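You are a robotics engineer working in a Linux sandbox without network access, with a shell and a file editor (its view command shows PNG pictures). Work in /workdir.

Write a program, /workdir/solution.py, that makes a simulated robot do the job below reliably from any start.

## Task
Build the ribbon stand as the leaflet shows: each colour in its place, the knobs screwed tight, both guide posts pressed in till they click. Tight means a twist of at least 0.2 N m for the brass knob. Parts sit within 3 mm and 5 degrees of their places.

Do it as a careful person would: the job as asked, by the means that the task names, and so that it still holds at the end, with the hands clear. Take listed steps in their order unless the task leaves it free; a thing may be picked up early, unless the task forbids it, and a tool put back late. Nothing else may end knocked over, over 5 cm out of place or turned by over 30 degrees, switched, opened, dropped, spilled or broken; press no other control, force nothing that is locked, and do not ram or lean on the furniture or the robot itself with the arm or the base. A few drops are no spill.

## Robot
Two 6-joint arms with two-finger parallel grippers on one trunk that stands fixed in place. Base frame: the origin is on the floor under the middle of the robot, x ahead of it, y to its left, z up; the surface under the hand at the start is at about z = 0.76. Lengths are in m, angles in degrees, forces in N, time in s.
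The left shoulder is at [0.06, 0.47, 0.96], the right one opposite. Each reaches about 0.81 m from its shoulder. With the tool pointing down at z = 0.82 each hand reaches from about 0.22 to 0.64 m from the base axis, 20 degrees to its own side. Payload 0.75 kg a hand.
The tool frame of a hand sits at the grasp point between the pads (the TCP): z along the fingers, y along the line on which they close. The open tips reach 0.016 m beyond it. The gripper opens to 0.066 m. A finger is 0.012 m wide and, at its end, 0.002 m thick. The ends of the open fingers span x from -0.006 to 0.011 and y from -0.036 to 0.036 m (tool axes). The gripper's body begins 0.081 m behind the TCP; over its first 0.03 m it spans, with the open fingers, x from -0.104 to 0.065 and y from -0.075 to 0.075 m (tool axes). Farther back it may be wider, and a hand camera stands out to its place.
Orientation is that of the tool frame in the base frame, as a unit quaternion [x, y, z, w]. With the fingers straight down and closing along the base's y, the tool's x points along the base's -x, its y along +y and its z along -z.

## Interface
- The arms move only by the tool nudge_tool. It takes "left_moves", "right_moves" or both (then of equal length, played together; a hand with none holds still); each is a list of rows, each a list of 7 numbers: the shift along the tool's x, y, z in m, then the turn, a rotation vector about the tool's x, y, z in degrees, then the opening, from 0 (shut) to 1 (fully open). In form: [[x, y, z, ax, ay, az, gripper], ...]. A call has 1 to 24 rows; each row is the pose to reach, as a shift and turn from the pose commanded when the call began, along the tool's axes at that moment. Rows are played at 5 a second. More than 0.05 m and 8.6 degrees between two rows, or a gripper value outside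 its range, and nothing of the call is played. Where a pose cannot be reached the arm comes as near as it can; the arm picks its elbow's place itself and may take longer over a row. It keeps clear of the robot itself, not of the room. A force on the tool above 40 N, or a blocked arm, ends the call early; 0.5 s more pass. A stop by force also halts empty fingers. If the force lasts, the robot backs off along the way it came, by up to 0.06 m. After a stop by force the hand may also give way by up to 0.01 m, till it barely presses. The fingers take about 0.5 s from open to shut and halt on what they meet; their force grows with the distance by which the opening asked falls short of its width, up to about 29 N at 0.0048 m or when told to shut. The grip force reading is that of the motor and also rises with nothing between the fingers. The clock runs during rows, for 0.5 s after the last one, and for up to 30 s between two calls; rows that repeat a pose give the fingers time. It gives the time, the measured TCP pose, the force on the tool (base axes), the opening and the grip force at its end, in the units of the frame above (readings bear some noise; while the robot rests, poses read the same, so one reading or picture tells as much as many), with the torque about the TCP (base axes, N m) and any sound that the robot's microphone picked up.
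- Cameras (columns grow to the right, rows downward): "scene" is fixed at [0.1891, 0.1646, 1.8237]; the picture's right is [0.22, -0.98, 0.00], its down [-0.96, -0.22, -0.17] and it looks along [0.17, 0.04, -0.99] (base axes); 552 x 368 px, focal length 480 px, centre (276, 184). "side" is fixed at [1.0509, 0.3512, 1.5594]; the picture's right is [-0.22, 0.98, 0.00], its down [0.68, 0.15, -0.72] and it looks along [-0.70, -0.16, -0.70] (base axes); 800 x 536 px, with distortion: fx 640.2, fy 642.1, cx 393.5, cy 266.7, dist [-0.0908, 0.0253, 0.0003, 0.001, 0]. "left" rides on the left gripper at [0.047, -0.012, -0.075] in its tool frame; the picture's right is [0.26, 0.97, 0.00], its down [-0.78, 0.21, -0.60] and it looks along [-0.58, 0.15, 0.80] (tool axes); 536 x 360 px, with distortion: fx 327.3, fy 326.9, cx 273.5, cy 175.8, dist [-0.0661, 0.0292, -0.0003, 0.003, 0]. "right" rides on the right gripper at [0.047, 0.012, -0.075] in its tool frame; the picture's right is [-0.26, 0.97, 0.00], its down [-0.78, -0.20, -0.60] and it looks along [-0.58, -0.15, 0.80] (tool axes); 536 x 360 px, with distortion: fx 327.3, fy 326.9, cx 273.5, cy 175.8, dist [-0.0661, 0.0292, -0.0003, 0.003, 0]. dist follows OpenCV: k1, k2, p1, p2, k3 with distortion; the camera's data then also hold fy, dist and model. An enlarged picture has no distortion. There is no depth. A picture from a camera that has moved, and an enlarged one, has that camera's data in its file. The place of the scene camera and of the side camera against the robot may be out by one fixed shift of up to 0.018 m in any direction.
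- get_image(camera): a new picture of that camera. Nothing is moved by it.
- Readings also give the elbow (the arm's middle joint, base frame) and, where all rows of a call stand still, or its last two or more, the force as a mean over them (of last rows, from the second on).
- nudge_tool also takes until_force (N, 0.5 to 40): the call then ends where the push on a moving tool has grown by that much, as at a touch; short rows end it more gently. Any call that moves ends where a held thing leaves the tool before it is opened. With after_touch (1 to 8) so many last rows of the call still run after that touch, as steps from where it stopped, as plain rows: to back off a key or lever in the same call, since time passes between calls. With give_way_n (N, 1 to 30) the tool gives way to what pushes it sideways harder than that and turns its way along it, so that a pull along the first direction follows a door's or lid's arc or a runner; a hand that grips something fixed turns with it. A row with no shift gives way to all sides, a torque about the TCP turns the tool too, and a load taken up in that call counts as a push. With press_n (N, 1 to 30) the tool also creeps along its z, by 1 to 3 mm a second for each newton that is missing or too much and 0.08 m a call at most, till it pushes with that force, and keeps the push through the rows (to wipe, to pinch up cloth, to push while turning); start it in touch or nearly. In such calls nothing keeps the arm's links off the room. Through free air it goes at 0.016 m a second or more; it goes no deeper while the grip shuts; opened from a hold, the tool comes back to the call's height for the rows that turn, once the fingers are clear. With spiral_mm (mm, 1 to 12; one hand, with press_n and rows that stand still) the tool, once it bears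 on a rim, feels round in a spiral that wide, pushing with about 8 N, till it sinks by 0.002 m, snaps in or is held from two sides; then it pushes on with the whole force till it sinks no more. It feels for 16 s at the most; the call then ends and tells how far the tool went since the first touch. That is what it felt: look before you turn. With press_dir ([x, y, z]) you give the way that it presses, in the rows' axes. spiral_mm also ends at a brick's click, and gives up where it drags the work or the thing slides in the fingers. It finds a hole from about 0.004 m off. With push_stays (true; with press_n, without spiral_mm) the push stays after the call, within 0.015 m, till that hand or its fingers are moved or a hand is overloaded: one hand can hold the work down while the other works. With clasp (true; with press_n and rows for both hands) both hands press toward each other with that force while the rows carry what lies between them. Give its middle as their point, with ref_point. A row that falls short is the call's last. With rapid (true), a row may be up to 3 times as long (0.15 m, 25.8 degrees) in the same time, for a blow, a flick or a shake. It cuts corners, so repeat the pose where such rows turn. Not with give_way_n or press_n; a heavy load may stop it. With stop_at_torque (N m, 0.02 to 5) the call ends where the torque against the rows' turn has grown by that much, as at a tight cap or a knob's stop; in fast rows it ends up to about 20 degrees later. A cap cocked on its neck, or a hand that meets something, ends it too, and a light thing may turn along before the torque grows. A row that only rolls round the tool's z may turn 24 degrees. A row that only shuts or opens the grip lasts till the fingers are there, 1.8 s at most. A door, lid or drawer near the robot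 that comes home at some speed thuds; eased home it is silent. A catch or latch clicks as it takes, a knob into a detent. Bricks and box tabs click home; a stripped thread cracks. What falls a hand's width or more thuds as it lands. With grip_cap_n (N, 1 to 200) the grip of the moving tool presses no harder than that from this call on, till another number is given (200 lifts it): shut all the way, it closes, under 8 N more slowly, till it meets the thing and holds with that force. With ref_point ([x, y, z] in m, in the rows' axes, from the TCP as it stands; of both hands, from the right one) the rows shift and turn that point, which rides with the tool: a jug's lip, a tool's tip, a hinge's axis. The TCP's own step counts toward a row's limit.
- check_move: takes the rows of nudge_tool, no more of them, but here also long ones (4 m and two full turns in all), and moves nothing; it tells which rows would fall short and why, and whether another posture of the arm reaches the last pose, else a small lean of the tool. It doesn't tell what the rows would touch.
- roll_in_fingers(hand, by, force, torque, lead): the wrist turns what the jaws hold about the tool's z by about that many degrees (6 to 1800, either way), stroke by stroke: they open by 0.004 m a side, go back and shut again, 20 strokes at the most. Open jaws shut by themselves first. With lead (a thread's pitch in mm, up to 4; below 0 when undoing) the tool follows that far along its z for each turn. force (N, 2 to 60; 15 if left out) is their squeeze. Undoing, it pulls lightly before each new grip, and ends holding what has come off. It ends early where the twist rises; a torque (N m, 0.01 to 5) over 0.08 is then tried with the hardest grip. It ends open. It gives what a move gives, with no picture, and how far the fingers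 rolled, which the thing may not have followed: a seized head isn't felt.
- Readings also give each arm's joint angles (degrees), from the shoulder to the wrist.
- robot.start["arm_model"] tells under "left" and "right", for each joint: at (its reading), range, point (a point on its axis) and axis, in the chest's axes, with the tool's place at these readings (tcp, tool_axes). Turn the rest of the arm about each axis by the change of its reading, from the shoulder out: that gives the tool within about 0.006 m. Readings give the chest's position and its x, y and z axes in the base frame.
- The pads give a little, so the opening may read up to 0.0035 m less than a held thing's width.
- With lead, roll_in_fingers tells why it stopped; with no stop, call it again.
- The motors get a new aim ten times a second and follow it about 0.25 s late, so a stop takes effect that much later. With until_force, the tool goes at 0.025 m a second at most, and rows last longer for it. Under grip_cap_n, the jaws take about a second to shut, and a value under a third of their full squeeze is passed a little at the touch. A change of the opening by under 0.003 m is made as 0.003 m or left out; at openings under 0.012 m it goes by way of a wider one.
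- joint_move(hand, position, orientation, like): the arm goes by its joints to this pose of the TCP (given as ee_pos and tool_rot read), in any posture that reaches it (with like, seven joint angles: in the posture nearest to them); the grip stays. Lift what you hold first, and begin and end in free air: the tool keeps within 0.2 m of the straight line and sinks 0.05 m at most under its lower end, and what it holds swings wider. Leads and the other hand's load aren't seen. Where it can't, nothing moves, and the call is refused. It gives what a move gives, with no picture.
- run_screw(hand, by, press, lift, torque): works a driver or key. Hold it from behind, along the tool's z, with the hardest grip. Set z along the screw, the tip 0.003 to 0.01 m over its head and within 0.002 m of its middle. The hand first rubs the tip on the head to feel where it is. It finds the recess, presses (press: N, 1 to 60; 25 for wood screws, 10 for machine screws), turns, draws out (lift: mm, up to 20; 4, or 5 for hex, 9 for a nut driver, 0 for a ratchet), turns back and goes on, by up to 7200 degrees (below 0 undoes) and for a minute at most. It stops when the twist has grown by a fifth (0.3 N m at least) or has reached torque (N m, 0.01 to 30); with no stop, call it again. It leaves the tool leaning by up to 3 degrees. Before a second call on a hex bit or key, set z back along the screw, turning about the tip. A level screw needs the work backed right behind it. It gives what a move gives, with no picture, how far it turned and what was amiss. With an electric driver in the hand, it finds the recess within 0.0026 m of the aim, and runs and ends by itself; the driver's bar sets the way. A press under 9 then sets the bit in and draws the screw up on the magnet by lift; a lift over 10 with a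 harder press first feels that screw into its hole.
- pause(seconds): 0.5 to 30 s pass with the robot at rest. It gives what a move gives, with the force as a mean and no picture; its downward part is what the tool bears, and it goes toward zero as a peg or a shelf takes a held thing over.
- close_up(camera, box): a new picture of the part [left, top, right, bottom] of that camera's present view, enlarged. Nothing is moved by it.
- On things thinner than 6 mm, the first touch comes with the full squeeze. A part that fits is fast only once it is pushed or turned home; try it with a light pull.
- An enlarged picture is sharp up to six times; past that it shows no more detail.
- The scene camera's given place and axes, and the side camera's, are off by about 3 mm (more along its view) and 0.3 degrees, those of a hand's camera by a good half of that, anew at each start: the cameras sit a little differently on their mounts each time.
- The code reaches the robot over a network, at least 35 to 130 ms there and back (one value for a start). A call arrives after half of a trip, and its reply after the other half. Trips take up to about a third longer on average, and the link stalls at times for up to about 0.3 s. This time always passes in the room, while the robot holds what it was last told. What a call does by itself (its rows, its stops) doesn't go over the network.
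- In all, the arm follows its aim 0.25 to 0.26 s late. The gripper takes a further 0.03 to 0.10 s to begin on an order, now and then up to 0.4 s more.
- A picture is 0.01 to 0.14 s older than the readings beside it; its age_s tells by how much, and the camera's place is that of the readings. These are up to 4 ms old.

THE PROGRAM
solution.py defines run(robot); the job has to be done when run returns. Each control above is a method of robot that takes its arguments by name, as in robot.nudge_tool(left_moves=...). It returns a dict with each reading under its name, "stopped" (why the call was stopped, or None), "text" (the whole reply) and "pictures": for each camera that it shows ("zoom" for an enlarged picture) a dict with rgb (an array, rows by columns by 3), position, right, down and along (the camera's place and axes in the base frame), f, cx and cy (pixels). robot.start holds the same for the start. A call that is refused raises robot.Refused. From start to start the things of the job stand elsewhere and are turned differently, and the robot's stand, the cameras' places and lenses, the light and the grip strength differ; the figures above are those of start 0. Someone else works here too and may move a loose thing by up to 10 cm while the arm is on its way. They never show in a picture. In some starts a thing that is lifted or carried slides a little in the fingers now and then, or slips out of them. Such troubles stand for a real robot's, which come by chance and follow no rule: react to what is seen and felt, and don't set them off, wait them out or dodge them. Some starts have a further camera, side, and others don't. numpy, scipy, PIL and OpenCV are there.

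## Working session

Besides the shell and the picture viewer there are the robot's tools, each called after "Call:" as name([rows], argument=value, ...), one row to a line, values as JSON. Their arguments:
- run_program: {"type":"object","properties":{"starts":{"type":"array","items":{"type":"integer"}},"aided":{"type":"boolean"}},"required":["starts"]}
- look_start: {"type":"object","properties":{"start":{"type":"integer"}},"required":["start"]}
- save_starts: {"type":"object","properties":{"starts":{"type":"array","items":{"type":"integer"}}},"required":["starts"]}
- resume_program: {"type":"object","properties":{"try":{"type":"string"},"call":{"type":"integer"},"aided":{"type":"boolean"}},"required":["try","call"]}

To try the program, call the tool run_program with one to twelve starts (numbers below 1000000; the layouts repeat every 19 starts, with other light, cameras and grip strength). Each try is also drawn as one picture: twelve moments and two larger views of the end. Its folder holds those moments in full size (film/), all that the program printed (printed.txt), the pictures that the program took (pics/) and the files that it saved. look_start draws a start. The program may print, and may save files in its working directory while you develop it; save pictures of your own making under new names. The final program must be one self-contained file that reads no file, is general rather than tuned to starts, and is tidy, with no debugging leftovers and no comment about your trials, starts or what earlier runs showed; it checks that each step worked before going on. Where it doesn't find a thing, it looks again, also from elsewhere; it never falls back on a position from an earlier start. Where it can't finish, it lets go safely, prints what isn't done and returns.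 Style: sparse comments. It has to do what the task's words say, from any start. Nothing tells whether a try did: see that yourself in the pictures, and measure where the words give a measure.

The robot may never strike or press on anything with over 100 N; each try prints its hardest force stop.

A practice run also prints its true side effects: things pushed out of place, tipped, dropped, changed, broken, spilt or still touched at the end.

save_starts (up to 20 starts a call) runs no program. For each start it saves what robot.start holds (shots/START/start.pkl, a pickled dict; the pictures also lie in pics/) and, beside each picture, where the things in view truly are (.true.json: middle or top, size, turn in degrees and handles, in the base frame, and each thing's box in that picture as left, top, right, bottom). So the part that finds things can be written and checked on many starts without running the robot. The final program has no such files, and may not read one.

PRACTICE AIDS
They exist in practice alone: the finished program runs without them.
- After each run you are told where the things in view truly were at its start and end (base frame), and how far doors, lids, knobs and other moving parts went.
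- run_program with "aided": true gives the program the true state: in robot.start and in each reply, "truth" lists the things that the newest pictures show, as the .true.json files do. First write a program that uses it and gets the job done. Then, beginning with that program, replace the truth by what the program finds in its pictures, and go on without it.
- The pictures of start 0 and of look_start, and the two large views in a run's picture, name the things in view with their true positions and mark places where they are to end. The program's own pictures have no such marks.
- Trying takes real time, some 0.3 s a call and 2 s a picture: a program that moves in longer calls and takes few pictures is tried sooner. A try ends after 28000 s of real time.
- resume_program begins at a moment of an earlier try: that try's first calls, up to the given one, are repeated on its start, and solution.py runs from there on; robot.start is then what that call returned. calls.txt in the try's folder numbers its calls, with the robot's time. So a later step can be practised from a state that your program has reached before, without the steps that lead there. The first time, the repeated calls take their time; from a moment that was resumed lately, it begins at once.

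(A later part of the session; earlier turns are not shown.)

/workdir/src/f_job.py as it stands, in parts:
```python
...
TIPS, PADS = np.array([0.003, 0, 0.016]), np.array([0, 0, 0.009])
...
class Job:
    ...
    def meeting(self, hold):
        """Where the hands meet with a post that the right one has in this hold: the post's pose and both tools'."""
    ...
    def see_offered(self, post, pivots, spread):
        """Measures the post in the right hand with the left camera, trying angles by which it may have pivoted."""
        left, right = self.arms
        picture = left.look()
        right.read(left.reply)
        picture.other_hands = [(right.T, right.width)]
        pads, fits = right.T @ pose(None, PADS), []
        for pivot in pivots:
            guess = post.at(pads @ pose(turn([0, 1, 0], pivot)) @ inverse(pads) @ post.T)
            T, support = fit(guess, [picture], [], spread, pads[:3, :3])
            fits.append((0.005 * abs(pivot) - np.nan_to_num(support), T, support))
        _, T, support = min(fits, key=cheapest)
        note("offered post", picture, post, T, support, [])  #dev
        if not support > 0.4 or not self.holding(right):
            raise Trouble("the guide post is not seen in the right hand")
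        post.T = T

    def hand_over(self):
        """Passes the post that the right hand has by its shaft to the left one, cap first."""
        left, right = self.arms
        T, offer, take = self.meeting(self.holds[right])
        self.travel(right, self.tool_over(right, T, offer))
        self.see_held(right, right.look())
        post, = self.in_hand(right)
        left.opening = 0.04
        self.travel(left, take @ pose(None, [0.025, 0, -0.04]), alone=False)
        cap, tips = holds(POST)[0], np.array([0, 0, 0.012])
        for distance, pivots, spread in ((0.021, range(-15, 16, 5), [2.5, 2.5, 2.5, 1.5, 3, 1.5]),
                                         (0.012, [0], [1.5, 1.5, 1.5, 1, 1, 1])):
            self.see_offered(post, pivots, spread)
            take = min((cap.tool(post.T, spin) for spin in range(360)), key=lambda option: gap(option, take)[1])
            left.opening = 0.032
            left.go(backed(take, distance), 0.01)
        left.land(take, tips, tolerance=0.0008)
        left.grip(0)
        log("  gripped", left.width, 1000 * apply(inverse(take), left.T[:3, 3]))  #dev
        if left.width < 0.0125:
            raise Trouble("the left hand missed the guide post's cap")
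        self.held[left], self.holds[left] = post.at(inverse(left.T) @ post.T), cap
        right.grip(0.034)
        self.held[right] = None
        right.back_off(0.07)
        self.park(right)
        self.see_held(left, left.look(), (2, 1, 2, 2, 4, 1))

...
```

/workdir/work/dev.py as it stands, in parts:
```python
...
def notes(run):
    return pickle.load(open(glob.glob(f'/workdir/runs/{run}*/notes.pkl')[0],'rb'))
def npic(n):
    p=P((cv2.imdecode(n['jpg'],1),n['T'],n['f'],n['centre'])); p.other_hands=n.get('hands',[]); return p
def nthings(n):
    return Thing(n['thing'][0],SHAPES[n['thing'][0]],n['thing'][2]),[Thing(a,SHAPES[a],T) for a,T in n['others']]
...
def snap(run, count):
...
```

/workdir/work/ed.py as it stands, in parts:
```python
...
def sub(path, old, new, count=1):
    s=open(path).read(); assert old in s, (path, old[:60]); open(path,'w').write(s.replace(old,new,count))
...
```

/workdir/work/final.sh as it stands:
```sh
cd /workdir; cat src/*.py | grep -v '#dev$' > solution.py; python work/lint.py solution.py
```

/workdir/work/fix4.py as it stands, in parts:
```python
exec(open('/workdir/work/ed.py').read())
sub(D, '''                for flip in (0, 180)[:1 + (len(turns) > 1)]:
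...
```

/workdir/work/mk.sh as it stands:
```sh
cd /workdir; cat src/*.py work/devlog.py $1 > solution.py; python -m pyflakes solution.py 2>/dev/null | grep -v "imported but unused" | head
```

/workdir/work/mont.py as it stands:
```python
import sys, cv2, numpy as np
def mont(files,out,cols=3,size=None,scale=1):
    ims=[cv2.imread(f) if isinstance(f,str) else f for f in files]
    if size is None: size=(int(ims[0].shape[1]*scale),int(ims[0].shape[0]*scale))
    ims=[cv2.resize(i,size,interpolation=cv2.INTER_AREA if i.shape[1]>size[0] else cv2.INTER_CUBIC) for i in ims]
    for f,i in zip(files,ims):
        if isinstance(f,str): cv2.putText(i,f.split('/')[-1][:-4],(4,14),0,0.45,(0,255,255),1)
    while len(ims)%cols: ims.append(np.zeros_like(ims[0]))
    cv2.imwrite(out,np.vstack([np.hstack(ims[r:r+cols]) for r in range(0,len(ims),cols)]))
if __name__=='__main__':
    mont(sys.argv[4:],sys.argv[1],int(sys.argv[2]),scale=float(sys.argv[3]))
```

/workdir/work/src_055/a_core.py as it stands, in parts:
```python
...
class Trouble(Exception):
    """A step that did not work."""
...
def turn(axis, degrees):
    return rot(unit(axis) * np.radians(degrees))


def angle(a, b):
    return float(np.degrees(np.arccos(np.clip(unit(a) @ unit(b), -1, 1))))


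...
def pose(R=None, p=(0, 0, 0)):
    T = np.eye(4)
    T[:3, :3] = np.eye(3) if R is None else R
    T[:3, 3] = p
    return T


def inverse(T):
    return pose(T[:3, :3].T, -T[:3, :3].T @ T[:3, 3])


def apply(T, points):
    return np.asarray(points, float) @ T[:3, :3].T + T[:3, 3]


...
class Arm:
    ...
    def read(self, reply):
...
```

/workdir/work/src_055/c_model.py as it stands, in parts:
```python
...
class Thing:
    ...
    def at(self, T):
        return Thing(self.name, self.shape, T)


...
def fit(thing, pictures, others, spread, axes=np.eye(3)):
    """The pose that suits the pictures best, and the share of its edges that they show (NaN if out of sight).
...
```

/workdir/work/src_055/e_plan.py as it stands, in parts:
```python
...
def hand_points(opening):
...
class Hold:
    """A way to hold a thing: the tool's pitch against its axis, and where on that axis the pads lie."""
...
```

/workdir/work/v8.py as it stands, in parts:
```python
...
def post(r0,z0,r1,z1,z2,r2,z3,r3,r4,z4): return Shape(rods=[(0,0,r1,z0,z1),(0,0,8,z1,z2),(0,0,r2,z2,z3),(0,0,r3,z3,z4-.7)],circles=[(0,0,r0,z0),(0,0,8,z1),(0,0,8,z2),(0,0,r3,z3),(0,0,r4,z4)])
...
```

View /workdir/work/a.png

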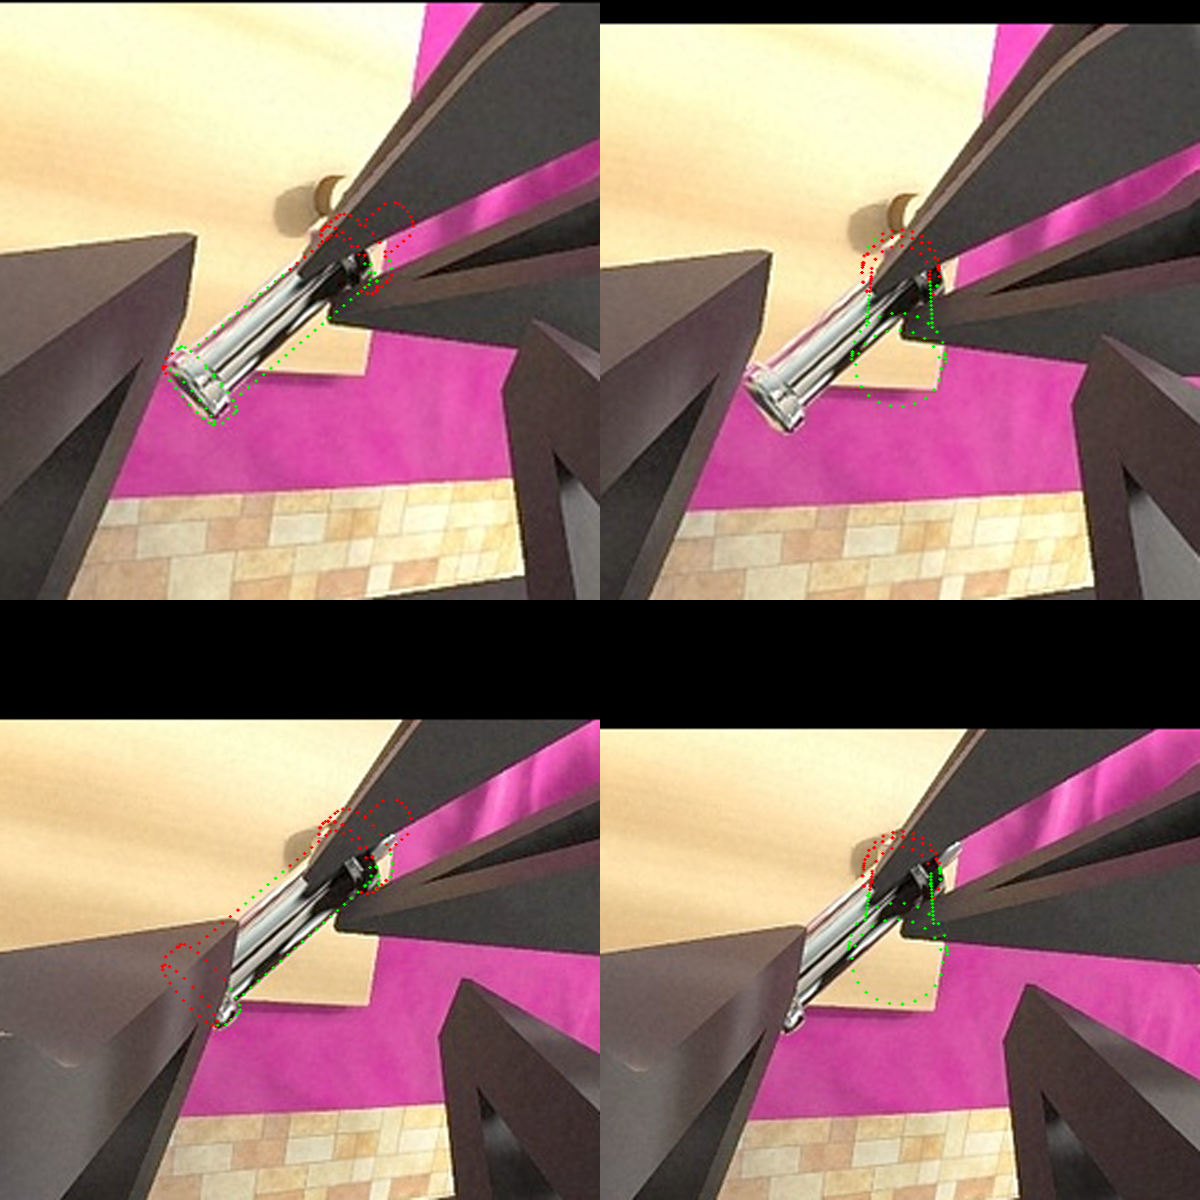

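```bash
cd /workdir; cat > work/offer4.py <<'EOF'
exec(open('/workdir/work/dev.py').read())
def log(*a): pass
runs=sorted(glob.glob('runs/04[89]_*')+glob.glob('runs/05[46]_*'))[::-1][int(sys.argv[1])::2]
for d in runs:
    run=os.path.basename(d)
    if not os.path.exists(d+'/notes.pkl'): continue
    N=notes(run)
    for i,n in enumerate(N):
        if n['what']!='offered post' or N[i-1]['what']=='offered post': continue
        p=npic(n); Rt=n['hands'][1][0]
        t,_=nthings(n); t.T=n['thing'][1]
        pads=Rt@pose(None,PADS)
        t0=time.time()
        def best(pivots,centre,spread,slide=0):
            c=Rt@pose(None,centre)
            F=[(deg,)+fit(t.at(Rt@pose(None,[0,0,slide])@inverse(Rt)@c@pose(turn([0,1,0],deg))@inverse(c)@t.T),[p],[],spread,Rt[:3,:3]) for deg in pivots]
            deg,T,s=max(F,key=lambda f:np.nan_to_num(f[2]))
            return '%4d %.2f'%(deg,s)
        W=[-70,-60,-50,-40,-30,30,40,50,60,70]
        held=[k for k in range(i-1,0,-1) if N[k]['what']=='held guide post'][0]
        print(run,i,'narrow',best(range(-15,16,5),PADS,[2.5,2.5,2.5,1.5,3,1.5]),'| wide',best(W,PADS,[4,2.5,4,1.5,5,1.5]),'| tip',best(W,[0.003,0,0.014],[4,2.5,4,1.5,5,1.5]),'|',N[i+2]['what'],'%.1f'%(time.time()-t0),flush=True)
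EOF
export OMP_NUM_THREADS=1; (timeout 400 python work/offer4.py 0 > work/o40.txt 2>&1 &) ; timeout 400 python work/offer4.py 1 > work/o41.txt 2>&1; sleep 20; cat work/o40.txt work/o41.txt
```

```text
056_start999331 179 narrow    0 0.65 | wide  -30 0.33 | tip  -30 0.44 | held guide post 1.2
056_start999331 195 narrow    5 0.68 | wide   40 0.40 | tip  -30 0.52 | held guide post 1.4
056_start2066 159 narrow   10 0.76 | wide   70 0.54 | tip   70 0.57 | held guide post 1.4
056_start2066 175 narrow    0 0.68 | wide  -30 0.32 | tip  -30 0.32 | held guide post 1.3
056_start2059 167 narrow    0 0.68 | wide  -30 0.39 | tip  -30 0.39 | held guide post 1.2
056_start2059 183 narrow    0 0.71 | wide  -30 0.45 | tip  -30 0.42 | held guide post 1.3
056_start2053 172 narrow    0 0.65 | wide  -30 0.45 | tip  -30 0.45 | held guide post 1.3
056_start2053 211 narrow   -5 0.68 | wide   50 0.48 | tip  -30 0.41 | held guide post 1.5
056_start2047 161 narrow   15 0.71 | wide   70 0.46 | tip   30 0.42 | held guide post 1.4
056_start2047 177 narrow   -5 0.61 | wide  -30 0.38 | tip  -30 0.57 | held guide post 1.3
056_start2043 172 narrow    5 0.66 | wide   30 0.50 | tip  -30 0.45 | held guide post 1.3
056_start2043 188 narrow    5 0.63 | wide   30 0.40 | tip  -30 0.44 | held guide post 1.3
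054_start2044 164 narrow    0 0.65 | wide  -40 0.36 | tip  -60 0.31 | held guide post 1.3
054_start2044 185 narrow    0 0.61 | wide   30 0.29 | tip  -30 0.32 | held guide post 1.2
054_start2042 214 narrow    0 0.67 | wide   30 0.47 | tip   30 0.47 | held guide post 1.3
054_start2042 230 narrow    0 0.63 | wide   30 0.56 | tip   30 0.57 | held guide post 1.3
054_start2040 169 narrow   -5 0.69 | wide   70 0.33 | tip  -30 0.38 | held guide post 1.3
054_start2040 185 narrow   10 0.74 | wide   30 0.44 | tip   30 0.46 | survey 1.3
054_start2040 199 narrow   -5 0.63 | wide   60 0.33 | tip  -30 0.45 | held guide post 1.3
054_start2038 197 narrow    0 0.60 | wide  -30 0.40 | tip  -30 0.41 | held guide post 1.2
054_start2038 218 narrow    0 0.61 | wide  -30 0.41 | tip  -30 0.43 | held guide post 1.3
054_start2036 176 narrow    5 0.76 | wide   70 0.51 | tip  -70 0.53 | held guide post 1.5
054_start2036 192 narrow    0 0.68 | wide   40 0.43 | tip   70 0.47 | held guide post 1.2
054_start2034 170 narrow    0 0.70 | wide   70 0.50 | tip  -30 0.51 | held guide post 1.3
054_start2034 186 narrow    5 0.82 | wide   30 0.55 | tip   30 0.55 | held guide post 1.4
049_start2029 124 narrow   10 0.67 | wide   30 0.50 | tip   30 0.48 | held guide post 1.3
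049_start2029 137 narrow    0 0.65 | wide  -30 0.47 | tip   30 0.47 | held guide post 1.4
049_start2026 134 narrow   -5 0.61 | wide  -30 0.37 | tip  -30 0.35 | held guide post 1.3
049_start2026 147 narrow    0 0.65 | wide  -30 0.36 | tip  -30 0.34 | held guide post 1.3
049_start2024 144 narrow   -5 0.68 | wide  -40 0.45 | tip  -60 0.40 | held guide post 1.3
049_start2024 157 narrow    5 0.75 | wide  -30 0.49 | tip  -40 0.56 | held guide post 1.3
049_start2021 171 narrow    0 0.66 | wide  -30 0.44 | tip  -30 0.46 | held guide post 1.3
049_start2021 195 narrow    5 0.75 | wide   30 0.48 | tip  -30 0.50 | held guide post 1.4
049_start2019 138 narrow   -5 0.59 | wide   40 0.35 | tip   70 0.33 | held guide post 1.5
049_start2019 156 narrow    0 0.59 | wide  -30 0.37 | tip  -30 0.37 | held guide post 1.4
049_start2016 165 narrow    0 0.73 | wide   30 0.46 | tip   30 0.45 | held guide post 1.4
049_start2016 178 narrow    0 0.68 | wide  -30 0.42 | tip  -30 0.45 | held guide post 1.3
048_start2013 134 narrow    0 0.65 | wide   30 0.47 | tip  -50 0.35 | held guide post 1.4
048_start2013 168 narrow   -5 0.69 | wide  -30 0.45 | tip  -30 0.46 | held guide post 1.4
048_start2011 142 narrow   -5 0.63 | wide   70 0.45 | tip   50 0.41 | held guide post 1.5
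048_start2011 155 narrow    5 0.62 | wide  -30 0.39 | tip  -40 0.39 | held guide post 1.3
048_start2008 155 narrow    0 0.53 | wide   30 0.36 | tip   40 0.38 | held guide post 1.3
048_start2008 195 narrow    5 0.59 | wide   30 0.39 | tip  -40 0.38 | held guide post 1.3
048_start2003 141 narrow   -5 0.70 | wide  -40 0.34 | tip  -40 0.33 | held guide post 1.2
048_start2003 162 narrow    0 0.60 | wide  -30 0.40 | tip  -60 0.47 | held guide post 1.4
048_start1998 144 narrow    0 0.77 | wide  -60 0.52 | tip  -60 0.53 | held guide post 1.3
048_start1998 159 narrow    0 0.62 | wide  -30 0.45 | tip  -40 0.47 | held guide post 1.1
048_start1996 166 narrow   -5 0.58 | wide  -30 0.44 | tip   30 0.43 | held guide post 1.2
048_start1996 179 narrow   15 0.62 | wide  -40 0.47 | tip  -30 0.50 | held guide post 1.2
056_start271828 172 narrow   10 0.79 | wide   30 0.60 | tip   30 0.61 | held guide post 1.4
056_start271828 188 narrow    5 0.54 | wide   60 0.59 | tip   70 0.61 | survey 1.2
056_start2062 168 narrow    0 0.66 | wide  -30 0.39 | tip  -60 0.36 | held guide post 1.3
056_start2062 184 narrow   10 0.60 | wide  -40 0.42 | tip   30 0.51 | held guide post 1.4
056_start2056 165 narrow   15 0.64 | wide   30 0.58 | tip   30 0.57 | held guide post 1.4
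056_start2056 181 narrow   -5 0.73 | wide  -30 0.56 | tip  -30 0.54 | held guide post 1.4
056_start2049 148 narrow   15 0.64 | wide   30 0.63 | tip   30 0.66 | held guide post 1.6
056_start2049 164 narrow    0 0.70 | wide  -50 0.43 | tip  -30 0.42 | held guide post 1.5
056_start2046 191 narrow    5 0.57 | wide  -40 0.43 | tip  -40 0.45 | held guide post 1.5
056_start2046 207 narrow    5 0.69 | wide   30 0.39 | tip   40 0.48 | held guide post 1.4
056_start2040 166 narrow   -5 0.72 | wide  -30 0.36 | tip   70 0.37 | held guide post 1.3
056_start2040 182 narrow    5 0.78 | wide  -40 0.49 | tip  -30 0.53 | held guide post 1.5
054_start2043 178 narrow   -5 0.67 | wide   30 0.56 | tip  -30 0.40 | held guide post 1.3
054_start2043 194 narrow   10 0.67 | wide  -30 0.45 | tip   70 0.44 | held guide post 1.4
054_start2041 167 narrow   -5 0.69 | wide   50 0.51 | tip   50 0.53 | held guide post 1.4
054_start2041 183 narrow   -5 0.72 | wide  -50 0.45 | tip  -60 0.45 | held guide post 1.6
054_start2039 159 narrow    0 0.68 | wide  -30 0.34 | tip   70 0.34 | held guide post 1.3
054_start2039 175 narrow   -5 0.62 | wide  -60 0.47 | tip  -30 0.42 | held guide post 1.3
054_start2037 168 narrow    5 0.68 | wide  -60 0.39 | tip  -40 0.43 | held guide post 1.4
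054_start2037 184 narrow   -5 0.70 | wide  -30 0.49 | tip  -30 0.51 | held guide post 1.4
054_start2035 157 narrow    5 0.66 | wide   30 0.44 | tip   30 0.47 | held guide post 1.3
054_start2035 173 narrow   -5 0.67 | wide  -30 0.31 | tip  -30 0.39 | held guide post 1.3
054_start2033 174 narrow    0 0.57 | wide  -30 0.53 | tip  -30 0.52 | held guide post 1.3
054_start2033 190 narrow   -5 0.61 | wide  -40 0.44 | tip  -30 0.42 | held guide post 1.5
049_start2028 152 narrow    5 0.73 | wide   30 0.50 | tip   30 0.58 | held guide post 1.4
049_start2028 167 narrow  -10 0.66 | wide  -30 0.41 | tip  -30 0.44 | held guide post 1.3
049_start2025 169 narrow   -5 0.70 | wide   30 0.64 | tip   30 0.34 | held guide post 1.3
049_start2025 187 narrow    0 0.67 | wide  -30 0.41 | tip  -30 0.45 | held guide post 1.3
049_start2023 167 narrow    0 0.61 | wide  -30 0.40 | tip  -30 0.45 | held guide post 1.4
049_start2023 180 narrow   -5 0.70 | wide   30 0.54 | tip   70 0.42 | held guide post 1.1
049_start2020 136 narrow   -5 0.59 | wide  -30 0.40 | tip  -30 0.39 | held guide post 1.2
049_start2020 151 narrow   -5 0.59 | wide  -30 0.40 | tip  -30 0.41 | held guide post 1.3
049_start2017 235 narrow   10 0.69 | wide   70 0.46 | tip   70 0.50 | held guide post 1.5
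049_start2017 251 narrow   -5 0.57 | wide  -30 0.46 | tip  -30 0.53 | held guide post 1.2
049_start2014 160 narrow   -5 0.70 | wide  -30 0.46 | tip  -30 0.42 | held guide post 1.3
049_start2014 173 narrow    5 0.77 | wide  -40 0.51 | tip  -40 0.52 | held guide post 1.4
048_start2012 280 narrow    5 0.68 | wide  -30 0.44 | tip  -40 0.43 | held guide post 1.3
048_start2012 293 narrow    0 0.66 | wide  -50 0.39 | tip  -30 0.39 | held guide post 1.3
048_start2010 158 narrow    0 0.68 | wide  -30 0.44 | tip  -30 0.50 | held guide post 1.4
048_start2010 171 narrow    0 0.61 | wide  -30 0.45 | tip  -30 0.49 | held guide post 1.3
048_start2007 146 narrow   -5 0.64 | wide  -30 0.43 | tip  -30 0.46 | held guide post 1.3
048_start2007 159 narrow   -5 0.70 | wide  -40 0.40 | tip  -60 0.35 | held guide post 1.2
048_start1999 152 narrow    5 0.78 | wide   40 0.44 | tip  -50 0.50 | held guide post 1.3
048_start1999 165 narrow    0 0.76 | wide  -40 0.52 | tip  -30 0.52 | held guide post 1.3
048_start1997 124 narrow    5 0.64 | wide   30 0.42 | tip   30 0.41 | held guide post 1.2
048_start1997 139 narrow    5 0.68 | wide  -30 0.43 | tip  -30 0.44 | held guide post 1.2
048_start1995 222 narrow   10 0.70 | wide   30 0.58 | tip   30 0.54 | held guide post 1.2
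048_start1995 237 narrow    5 0.60 | wide   50 0.43 | tip  -30 0.56 | held guide post 1.3
```

```bash
cd /workdir; cat > work/meet.py <<'EOF'
exec(open('/workdir/work/dev.py').read())
def log(*a): pass
j=snap('056_start271828',1017)
for h in (24,28,31):
  for pitch in (90,-90,105,-105,120,-120):
    lean=abs(pitch)-90
    hold=Hold(pitch,h,0,(3,0,9.5+lean/12))
    T,r,l=j.meeting(hold)
    tree=cKDTree(apply(r,hand_points(0.012)))
    print(h,pitch,['%.1f'%(1000*tree.query(apply(l,hand_points(o)))[0].min()) for o in (0.032,0.016)], 'post z',T[:3,3], 'close',l[:3,1]@r[:3,1], 'right z', r[:3,2])
EOF
OMP_NUM_THREADS=1 python work/meet.py; grep -h "handover" runs/04[89]_*/log.txt runs/05[46]_*/log.txt | awk '{print $2}' | sort | uniq -c
```

```text
24 90 ['10.9', '11.3'] post z [ 0.34 -0.06  0.9 ] close 0.9659258262890681 right z [-0.59  0.54 -0.61]
24 -90 ['5.1', '8.6'] post z [ 0.34 -0.06  0.9 ] close 0.7071067811865475 right z [-0.59  0.54 -0.61]
24 105 ['14.3', '12.9'] post z [ 0.34 -0.06  0.9 ] close 0.965925826289068 right z [-0.66  0.65 -0.38]
24 -105 ['12.6', '13.6'] post z [ 0.34 -0.06  0.9 ] close -0.7071067811865474 right z [-0.66  0.65 -0.38]
24 120 ['15.2', '13.1'] post z [ 0.34 -0.06  0.9 ] close 0.9659258262890683 right z [-0.65  0.67 -0.36]
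24 -120 ['16.7', '14.8'] post z [ 0.34 -0.06  0.9 ] close -0.9659258262890683 right z [-0.65  0.67 -0.36]
28 90 ['8.5', '8.2'] post z [0.34 0.   0.9 ] close 1.0 right z [-0.38  0.69 -0.61]
28 -90 ['2.1', '5.2'] post z [ 0.34 -0.06  0.9 ] close 0.7071067811865475 right z [-0.59  0.54 -0.61]
28 105 ['10.4', '9.0'] post z [ 0.34 -0.06  0.9 ] close 0.965925826289068 right z [-0.66  0.65 -0.38]
28 -105 ['8.7', '9.8'] post z [ 0.34 -0.06  0.9 ] close -0.7071067811865474 right z [-0.66  0.65 -0.38]
28 120 ['11.9', '9.1'] post z [ 0.34 -0.06  0.9 ] close 0.9659258262890683 right z [-0.65  0.67 -0.36]
28 -120 ['13.2', '10.8'] post z [ 0.34 -0.06  0.9 ] close -0.9659258262890683 right z [-0.65  0.67 -0.36]
31 90 ['6.1', '5.3'] post z [0.34 0.   0.9 ] close 1.0 right z [-0.38  0.69 -0.61]
31 -90 ['1.2', '3.4'] post z [ 0.34 -0.06  0.9 ] close 0.7071067811865475 right z [-0.59  0.54 -0.61]
31 105 ['7.5', '6.0'] post z [ 0.34 -0.06  0.9 ] close 0.965925826289068 right z [-0.66  0.65 -0.38]
31 -105 ['5.9', '7.0'] post z [ 0.34 -0.06  0.9 ] close -0.7071067811865474 right z [-0.66  0.65 -0.38]
31 120 ['9.5', '6.1'] post z [ 0.34 -0.06  0.9 ] close 0.9659258262890683 right z [-0.65  0.67 -0.36]
31 -120 ['10.6', '7.8'] post z [ 0.34 -0.06  0.9 ] close -0.9659258262890683 right z [-0.65  0.67 -0.36]
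      8 -105
     47 -90
      7 105
     43 90
```

```bash
cd /workdir; awk '/STEP knob/{f=1} /STEP guide/{f=0} f' runs/056_start2046/log.txt | grep -vE "settled|sunk|push|tighten|found|examined|peg" | cut -c1-160 | head -150
```

```text
STEP knob False
  SNAP 464 step 726.0 cpu 72
  plan 0 0.1
  #110 fit knob 0.78 [-1.8  1.7  0.7] [-1.   0.7  1.3] 
  #111 fit guide post 0.67 [ 0.2 -2.5 -0.2] [ 0.1 -0.6  0.1] 
  #112 fit knob 0.71 [0.6 0.1 0.4] [-0.3 -0.4 -0.2] 
  gripped 0.0262 29.3 [ 0.41  0.3  -1.11]
  #113 held knob 0.75 [ 0.4  0.4 -0.7] [ 0.2  0.4 -0.8] G [-0.1  0.4 20.4] [-0. -0. -1.] w 26.2
  SNAP 483 fetched 754.0 cpu 73
    slid 0.6924477701011624 0.7681442528466663
  #114 held knob 0.77 [ 0.6  0.1 -0.4] [-0.1  2.6 -0.4] G [ 1.   0.5 20. ] [-0.05 -0.   -1.  ] w 26.2
  #115 fit base 0.55 [ 0.4  0.1 -0.4] [ 0.1  0.  -0.1] 
  #116 fit base 0.55 [ 0.6  0.2 -0.5] [ 0.1  0.  -0.1] 
  entered 0.1 [0.23 0.31 6.83]
    stroke twist -0.01 w 26.2 [-1.2  0.2  4.3]
    tips above bar 9.2
    regrip [-0.95 -0.45  0.29] tilt 2.1
    stroke twist 0.00 w 26.2 [-0.5 -0.2  3.3]
    tips above bar 8.1
    regrip [-1.39 -0.77  1.79] tilt 2.4
    stroke twist 0.01 w 26.2 [ 1.9 -0.4  4.4]
    tips above bar 6.4
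    regrip [-1.53 -1.04  3.41] tilt 2.1
    regrip [-1.72  0.45 -0.8 ] tilt 0.3
    stroke twist 0.10 w 26.2 [-2.6  0.9  2.9]
    tips above bar 9.2
    regrip [-0.66 -0.93  0.21] tilt 0.6
    stroke twist 0.05 w 26.2 [-2.5 -0.1  4.8]
    tips above bar 8.3
    regrip [-1.7  -2.73  1.41] tilt 0.1
    stroke twist 0.03 w 25.8 [-0.5 -0.3  7.8]
    tips above bar 7.1
    regrip [-1.43 -2.05  2.32] tilt 0.1
  HEARD 569 962.1 ['stopped in row 9 (left hand): the held thing left the tool; the commanded pose is now the measured one'] {}
TROUBLE the left arm was stopped: stopped in row 9 (left hand): the held thing left the tool; the commanded pose is now the measured one
  #117 survey
  #118 fit base 0.43 [-9.6 -0.3 -0.9] [-0.  -0.  -6.2] 
STEP knob True
  SNAP 596 step 980.6 cpu 79
  #119 fit base 0.53 [-0.   0.6  0.6] [ 0.1 -0.2 -0.1] 
  #121 base with part 0.58 [ 0.3 -0.7  0.2] [ 0.2 -0.   0. ] 
  seat [-0.11  1.56  0.64] 2.5
    regrip [  1.04   2.05 -22.78] tilt 0.2
    regrip [-0.03 -0.87  1.25] tilt 1.2
  HEARD 614 1018.6 ['stopped in row 3 (left hand): the torque grew by the amount asked; the commanded pose is now the measured one'] {}
    stroke twist 0.48 w 26.2 [ 1.3 -1.8  7. ]
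    tips above bar 8.4
  #122 fit base 0.62 [-0.3  0.4  0. ] [-0.1  0.  -0. ] 
  #123 fit base 0.62 [-0.3  0.4 -0. ] [-0.2  0.1 -0. ] 
  #124 fit knob 0.63 [-0.3  0.1 -0.5] [-0.2 -0.4  7.2] 
  seat [-0.3   0.2  -0.54] 0.4
STEP knob False
  SNAP 627 step 1031.8 cpu 81
  plan None inf
  relay left -30 5.2 [365.    30.   767.48] [0. 0. 1.]
  #133 fit knob 0.76 [ 0.7  0.8 -0.6] [-0.3  0.1 -2.2] 
  #134 fit knob 0.68 [-0.2  0.2  0.5] [ 2.2 -1.3  1. ] 
  #135 fit guide post nan [0. 0. 0.] [0. 0. 0.] 
  #136 fit guide post 0.72 [0.1 0.  0.1] [ 0.3 -0.3 -0.2] 
  #137 fit knob 0.67 [-0.2  0.2  0.4] [-0.3  0.3 -0.9] 
  gripped 0.0262 28.4 [ 0.86 -0.72  1.09]
    slid 0.6813966154741071 0.7559535870270673
  #138 held knob 0.76 [ 0.2  0.4 -1. ] [-0.4  3.4  1.1] G [ 9.2  0.6 18. ] [-0.54 -0.02 -0.84] w 26.2
  #139 held knob 0.83 [-0.3 -0.   0.3] [-0.  -0.4  0.4] G [ 8.8  0.6 18.3] [-0.53 -0.03 -0.84] w 26.2
  #140 fit knob 0.77 [-0.6  0.7  0.8] [1.4 0.2 1.4] 
  plan 0 0.0
  #141 fit knob 0.72 [-0.2  0.  -0. ] [-4.5  1.3  0.1] 
  #142 fit knob 0.79 [-0.   0.3 -0.5] [ 0.2 -0.1 -0.5] 
  gripped 0.0262 29.3 [-1.27  1.2  -0.56]
  #143 held knob 0.73 [-0.6  0.1  0.5] [0.  0.2 0.6] G [ 0.6  0.1 21.1] [ 0. -0. -1.] w 26.2
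  SNAP 691 fetched 1147.1 cpu 94
  #144 held knob 0.68 [-0.  -0.  -0.2] [-0.2  0.3 -0.9] G [ 0.6  0.1 20.9] [-0. -0. -1.] w 26.2
  #145 fit base 0.68 [-0.1 -0.3  0.3] [-0.2 -0.1  0.1] 
  #146 fit base 0.68 [-0.3 -0.4  0.4] [-0.1 -0.1  0.2] 
  entered -1.3 [-0.11  1.02  5.42]
    stroke twist 0.05 w 26.2 [-1.7 -0.8  8.7]
    tips above bar 9.0
    regrip [ 0.22 -0.38  0.24] tilt 1.0
    stroke twist 0.06 w 26.2 [-5.6  0.7  1.8]
    tips above bar 8.7
    regrip [-0.67  0.16  0.87] tilt 0.8
    stroke twist 0.09 w 26.2 [-0.5 -0.5  4.8]
    tips above bar 7.4
    regrip [-1.1  -0.7   2.25] tilt 0.7
    stroke twist 0.03 w 26.2 [ 0.5 -0.6  6.2]
    tips above bar 6.6
    regrip [-2.3  -0.51  3.38] tilt 0.1
    regrip [-1.24 -0.79 -0.9 ] tilt 0.1
    stroke twist -0.03 w 26.2 [ 1.6 -0.9 11. ]
    tips above bar 9.0
    regrip [-0.49 -0.37  0.52] tilt 0.2
    stroke twist 0.03 w 26.2 [ 0. -1. 10.]
    tips above bar 8.5
    regrip [-0.32 -2.04  1.37] tilt 0.3
  HEARD 773 1329.3 ['stopped in row 22 (left hand): the torque grew by the amount asked; the commanded pose is now the measured one'] {}
    stroke twist 0.43 w 26.2 [ 1.  -0.7  5.6]
    tips above bar 7.0
  #147 fit base 0.73 [-0.3  0.8  0.2] [ 0.1  0.  -0.2] 
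  #148 fit base 0.74 [-0.4  0.7  0.3] [ 0.2  0.  -0.2] 
  #149 fit knob 0.69 [-0.2 -0.   0.8] [ -0.5  -0.4 -11.2] 
  seat [-0.15  0.04  0.76] 0.7
STEP knob False
  SNAP 793 step 1351.7 cpu 95
  plan None inf
  relay right -15 1.8 [365.    30.   767.48] [0. 0. 1.]
  #150 fit knob 0.71 [-0.   1.6 -0.8] [-1.8  0.7 -0.1] 
  #151 fit guide post 0.62 [ 0.1  0.4 -0.6] [-0.3  1.2  2.4] 
  #152 fit knob 0.68 [-0.4 -0.2  1. ] [ 0.5  0.1 -0.4] 
  gripped 0.0262 28.4 [ 0.89  0.31 -0.49]
  #153 held knob 0.80 [-0.2  0.2 -0.3] [-0.1 -0.3 -0.1] G [ 4.8  0.1 20.7] [-0.25  0.01 -0.97] w 26.2
  #154 held knob 0.80 [ 0.1 -0.  -0.1] [-0.1 -0.4  0.6] G [ 4.8  0.1 20.6] [-0.24  0.01 -0.97] w 26.2
  #155 fit knob 0.70 [-0.7 -0.6  0.2] [-0.   0.5  1.1] 
  plan 0 0.0
  #156 fit knob 0.66 [ 0.6  1.1 -0.7] [ 0.9 -1.7  0.5] 
  #157 fit knob 0.72 [-0.4  0.4 -0.2] [0.5 0.8 0.1] 
  gripped 0.0262 28.9 [-0.57  1.4   1.57]
  #158 held knob 0.74 [-1.4  0.6 -0.3] [0.1 0.3 0.8] G [-0.8  0.5 18.1] [-0.    0.01 -1.  ] w 26.2
  SNAP 841 fetched 1429.8 cpu 98
  #159 held knob 0.70 [-0.2 -0.   0.1] [ 0.1  0.1 -2.4] G [-1.   0.4 18.3] [-0.    0.02 -1.  ] w 26.2
  #160 fit base nan [ 0.1  0.  -0. ] [ 0.   0.  -0.1] 
  #161 fit base nan [ 0.4  0.3 -0.1] [ 0.   0.  -0.2] 
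  entered -2.3 [0.16 0.53 4.43]
    stroke twist 0.03 w 26.2 [ 4.4 -0.7  8.7]
    tips above bar 5.7
    regrip [ 0.35 -0.31  4.44] tilt 1.0
    regrip [ 1.35 -0.27 -0.04] tilt 0.5
    stroke twist 0.04 w 26.2 [-4.4  0.6  6.5]
    tips above bar 8.7
    regrip [ 0.1  -0.22  1.45] tilt 0.4
    stroke twist 0.06 w 26.2 [-0.6 -0.6  9.3]
    tips above bar 7.1
    regrip [-0.2   1.11  2.97] tilt 0.3
    stroke twist 0.05 w 26.2 [ 1.8 -0.1  5.7]
    tips above bar 5.7
    regrip [ 1.19 -0.25  5.  ] tilt 0.7
    regrip [ 0.98 -0.42 -0.8 ] tilt 0.4
    stroke twist 0.07 w 26.2 [-7.8  1.2  6.7]
    tips above bar 10.5
    regrip [-1.29 -0.04 -0.88] tilt 0.1
    stroke twist 0.01 w 26.2 [-2.7  0.2  7.6]
    tips above bar 9.3
    regrip [ 0.22 -0.69 -0.16] tilt 0.6
  HEARD 920 1602.1 ['stopped in row 24 (left hand): the torque grew by the amount asked; the commanded pose is now the measured one'] {}
    stroke twist 0.21 w 26.2 [ 3.1 -2.2  9.7]
    tips above bar 7.3
  #162 fit base 0.68 [ 0.1 -0.1 -0.2] [-0.   0.   0.1] 
  #163 fit base 0.66 [ 0.1  0.  -0.5] [-0.  0. -0.] 
  #164 fit knob 0.71 [-0.2  0.2 -0.4] [ -0.8  -0.3 -13. ] 
  seat [-0.09  0.21 -0.39] 0.8
```

```bash
cd /workdir; cp -r src work/src_056; grep -l "crack" runs/0[45]*/log.txt; cat work/ed.py; python - <<'EOF'
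exec(open('/workdir/work/ed.py').read())
sub(F,'''            T, support = fit(guess, [picture], [], spread, pads[:3, :3])
            fits.append((0.005 * abs(pivot) - np.nan_to_num(support), T, support))
''','''            T, support = fit(guess, [picture], [], np.multiply(spread, max(1, abs(pivot) / 35)), pads[:3, :3])
            fits.append((np.interp(abs(pivot), [0, 15, 40], [0, 0.075, 0.04]) - np.nan_to_num(support), T, support))
''')
sub(F,'''            raise Trouble("the guide post is not seen in the right hand")
        post.T = T
''','''            raise Trouble("the guide post is not seen in the right hand")
        if angle(T[:3, 2], post.axis) > 30:
            raise Trouble("the guide post has swung round in the right hand")
        post.T = T
''')
sub(F,"((0.021, range(-15, 16, 5), [2.5","((0.021, range(-70, 71, 5), [2.5")
EOF
cat > work/offer5.py <<'EOF'
exec(open('/workdir/work/dev.py').read())
def log(*a): pass
runs=sorted(glob.glob('runs/04[89]_*')+glob.glob('runs/05[46]_*'))[::-1][int(sys.argv[1])::2]
for d in runs:
    run=os.path.basename(d)
    if not os.path.exists(d+'/notes.pkl'): continue
    N=notes(run)
    for i,n in enumerate(N):
        if n['what']!='offered post' or N[i-1]['what']=='offered post': continue
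        p=npic(n); Rt=n['hands'][1][0]
        t,_=nthings(n); t.T=n['thing'][1]
        pads=Rt@pose(None,PADS); spread=[2.5,2.5,2.5,1.5,3,1.5]
        F=[(deg,)+fit(t.at(pads@pose(turn([0,1,0],deg))@inverse(pads)@t.T),[p],[],np.multiply(spread,max(1,abs(deg)/35)),Rt[:3,:3]) for deg in range(-70,71,5)]
        deg,T,s=max(F,key=lambda f:np.nan_to_num(f[2])-np.interp(abs(f[0]),[0,15,40],[0,0.075,0.04]))
        d0,T0,s0=max([f for f in F if abs(f[0])<=15],key=lambda f:np.nan_to_num(f[2])-0.005*abs(f[0]))
        w=max(np.nan_to_num(f[2]) for f in F if angle(f[1][:3,2],t.axis)>30)
        print(run,i,'old %d %.2f new %d %.2f angle %.0f wide %.2f margin %.2f'%(d0,s0,deg,s,angle(T[:3,2],t.axis),w,s0-0.005*abs(d0)-w+0.04),'CHANGED' if deg!=d0 else '',flush=True)
EOF
export OMP_NUM_THREADS=1; timeout 400 python work/offer5.py 0 > work/o40.txt 2>&1 & timeout 400 python work/offer5.py 1 > work/o41.txt 2>&1; wait; cat work/o40.txt work/o41.txt | sort -k14 -n | head -12; grep -h CHANGED work/o4[01].txt
```

```text
import re
def sub(path, old, new, count=1):
    s=open(path).read(); assert old in s, (path, old[:60]); open(path,'w').write(s.replace(old,new,count))
def between(path, a, b, new):
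    s=open(path).read(); i=s.index(a); j=s.index(b,i); open(path,'w').write(s[:i]+new+s[j:])
A='src/a_core.py'; B='src/b_calib.py'; C='src/c_model.py'; D='src/d_find.py'; E='src/e_plan.py'; F='src/f_job.py'
056_start271828 188 old 5 0.54 new 70 0.63 angle 70 wide 0.63 margin -0.07 CHANGED
049_start2017 251 old 0 0.56 new 0 0.56 angle 2 wide 0.50 margin 0.10 
056_start2049 148 old 15 0.64 new 20 0.67 angle 20 wide 0.49 margin 0.11 CHANGED
048_start2011 155 old 0 0.60 new 0 0.60 angle 0 wide 0.50 margin 0.14 
056_start2046 191 old 0 0.55 new 0 0.55 angle 1 wide 0.45 margin 0.14 
054_start2041 167 old -5 0.69 new -5 0.69 angle 4 wide 0.56 margin 0.15 
048_start1996 179 old 5 0.62 new 5 0.62 angle 7 wide 0.48 margin 0.16 
054_start2042 230 old 0 0.63 new 0 0.63 angle 1 wide 0.51 margin 0.16 
048_start2011 142 old 0 0.62 new 0 0.62 angle 2 wide 0.48 margin 0.17 
056_start271828 172 old 10 0.79 new 10 0.79 angle 11 wide 0.61 margin 0.17 
054_start2039 175 old 0 0.61 new 0 0.61 angle 1 wide 0.47 margin 0.18 
048_start1996 166 old 0 0.58 new 0 0.58 angle 1 wide 0.43 margin 0.19 
056_start271828 188 old 5 0.54 new 70 0.63 angle 70 wide 0.63 margin -0.07 CHANGED
056_start2049 148 old 15 0.64 new 20 0.67 angle 20 wide 0.49 margin 0.11 CHANGED
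```

```bash
cd /workdir; sh work/final.sh; cp solution.py work/final_057.py; sh work/mk.sh; wc -l solution.py
```

```text
attrs never read set()
2148 lines
2277 solution.py
```

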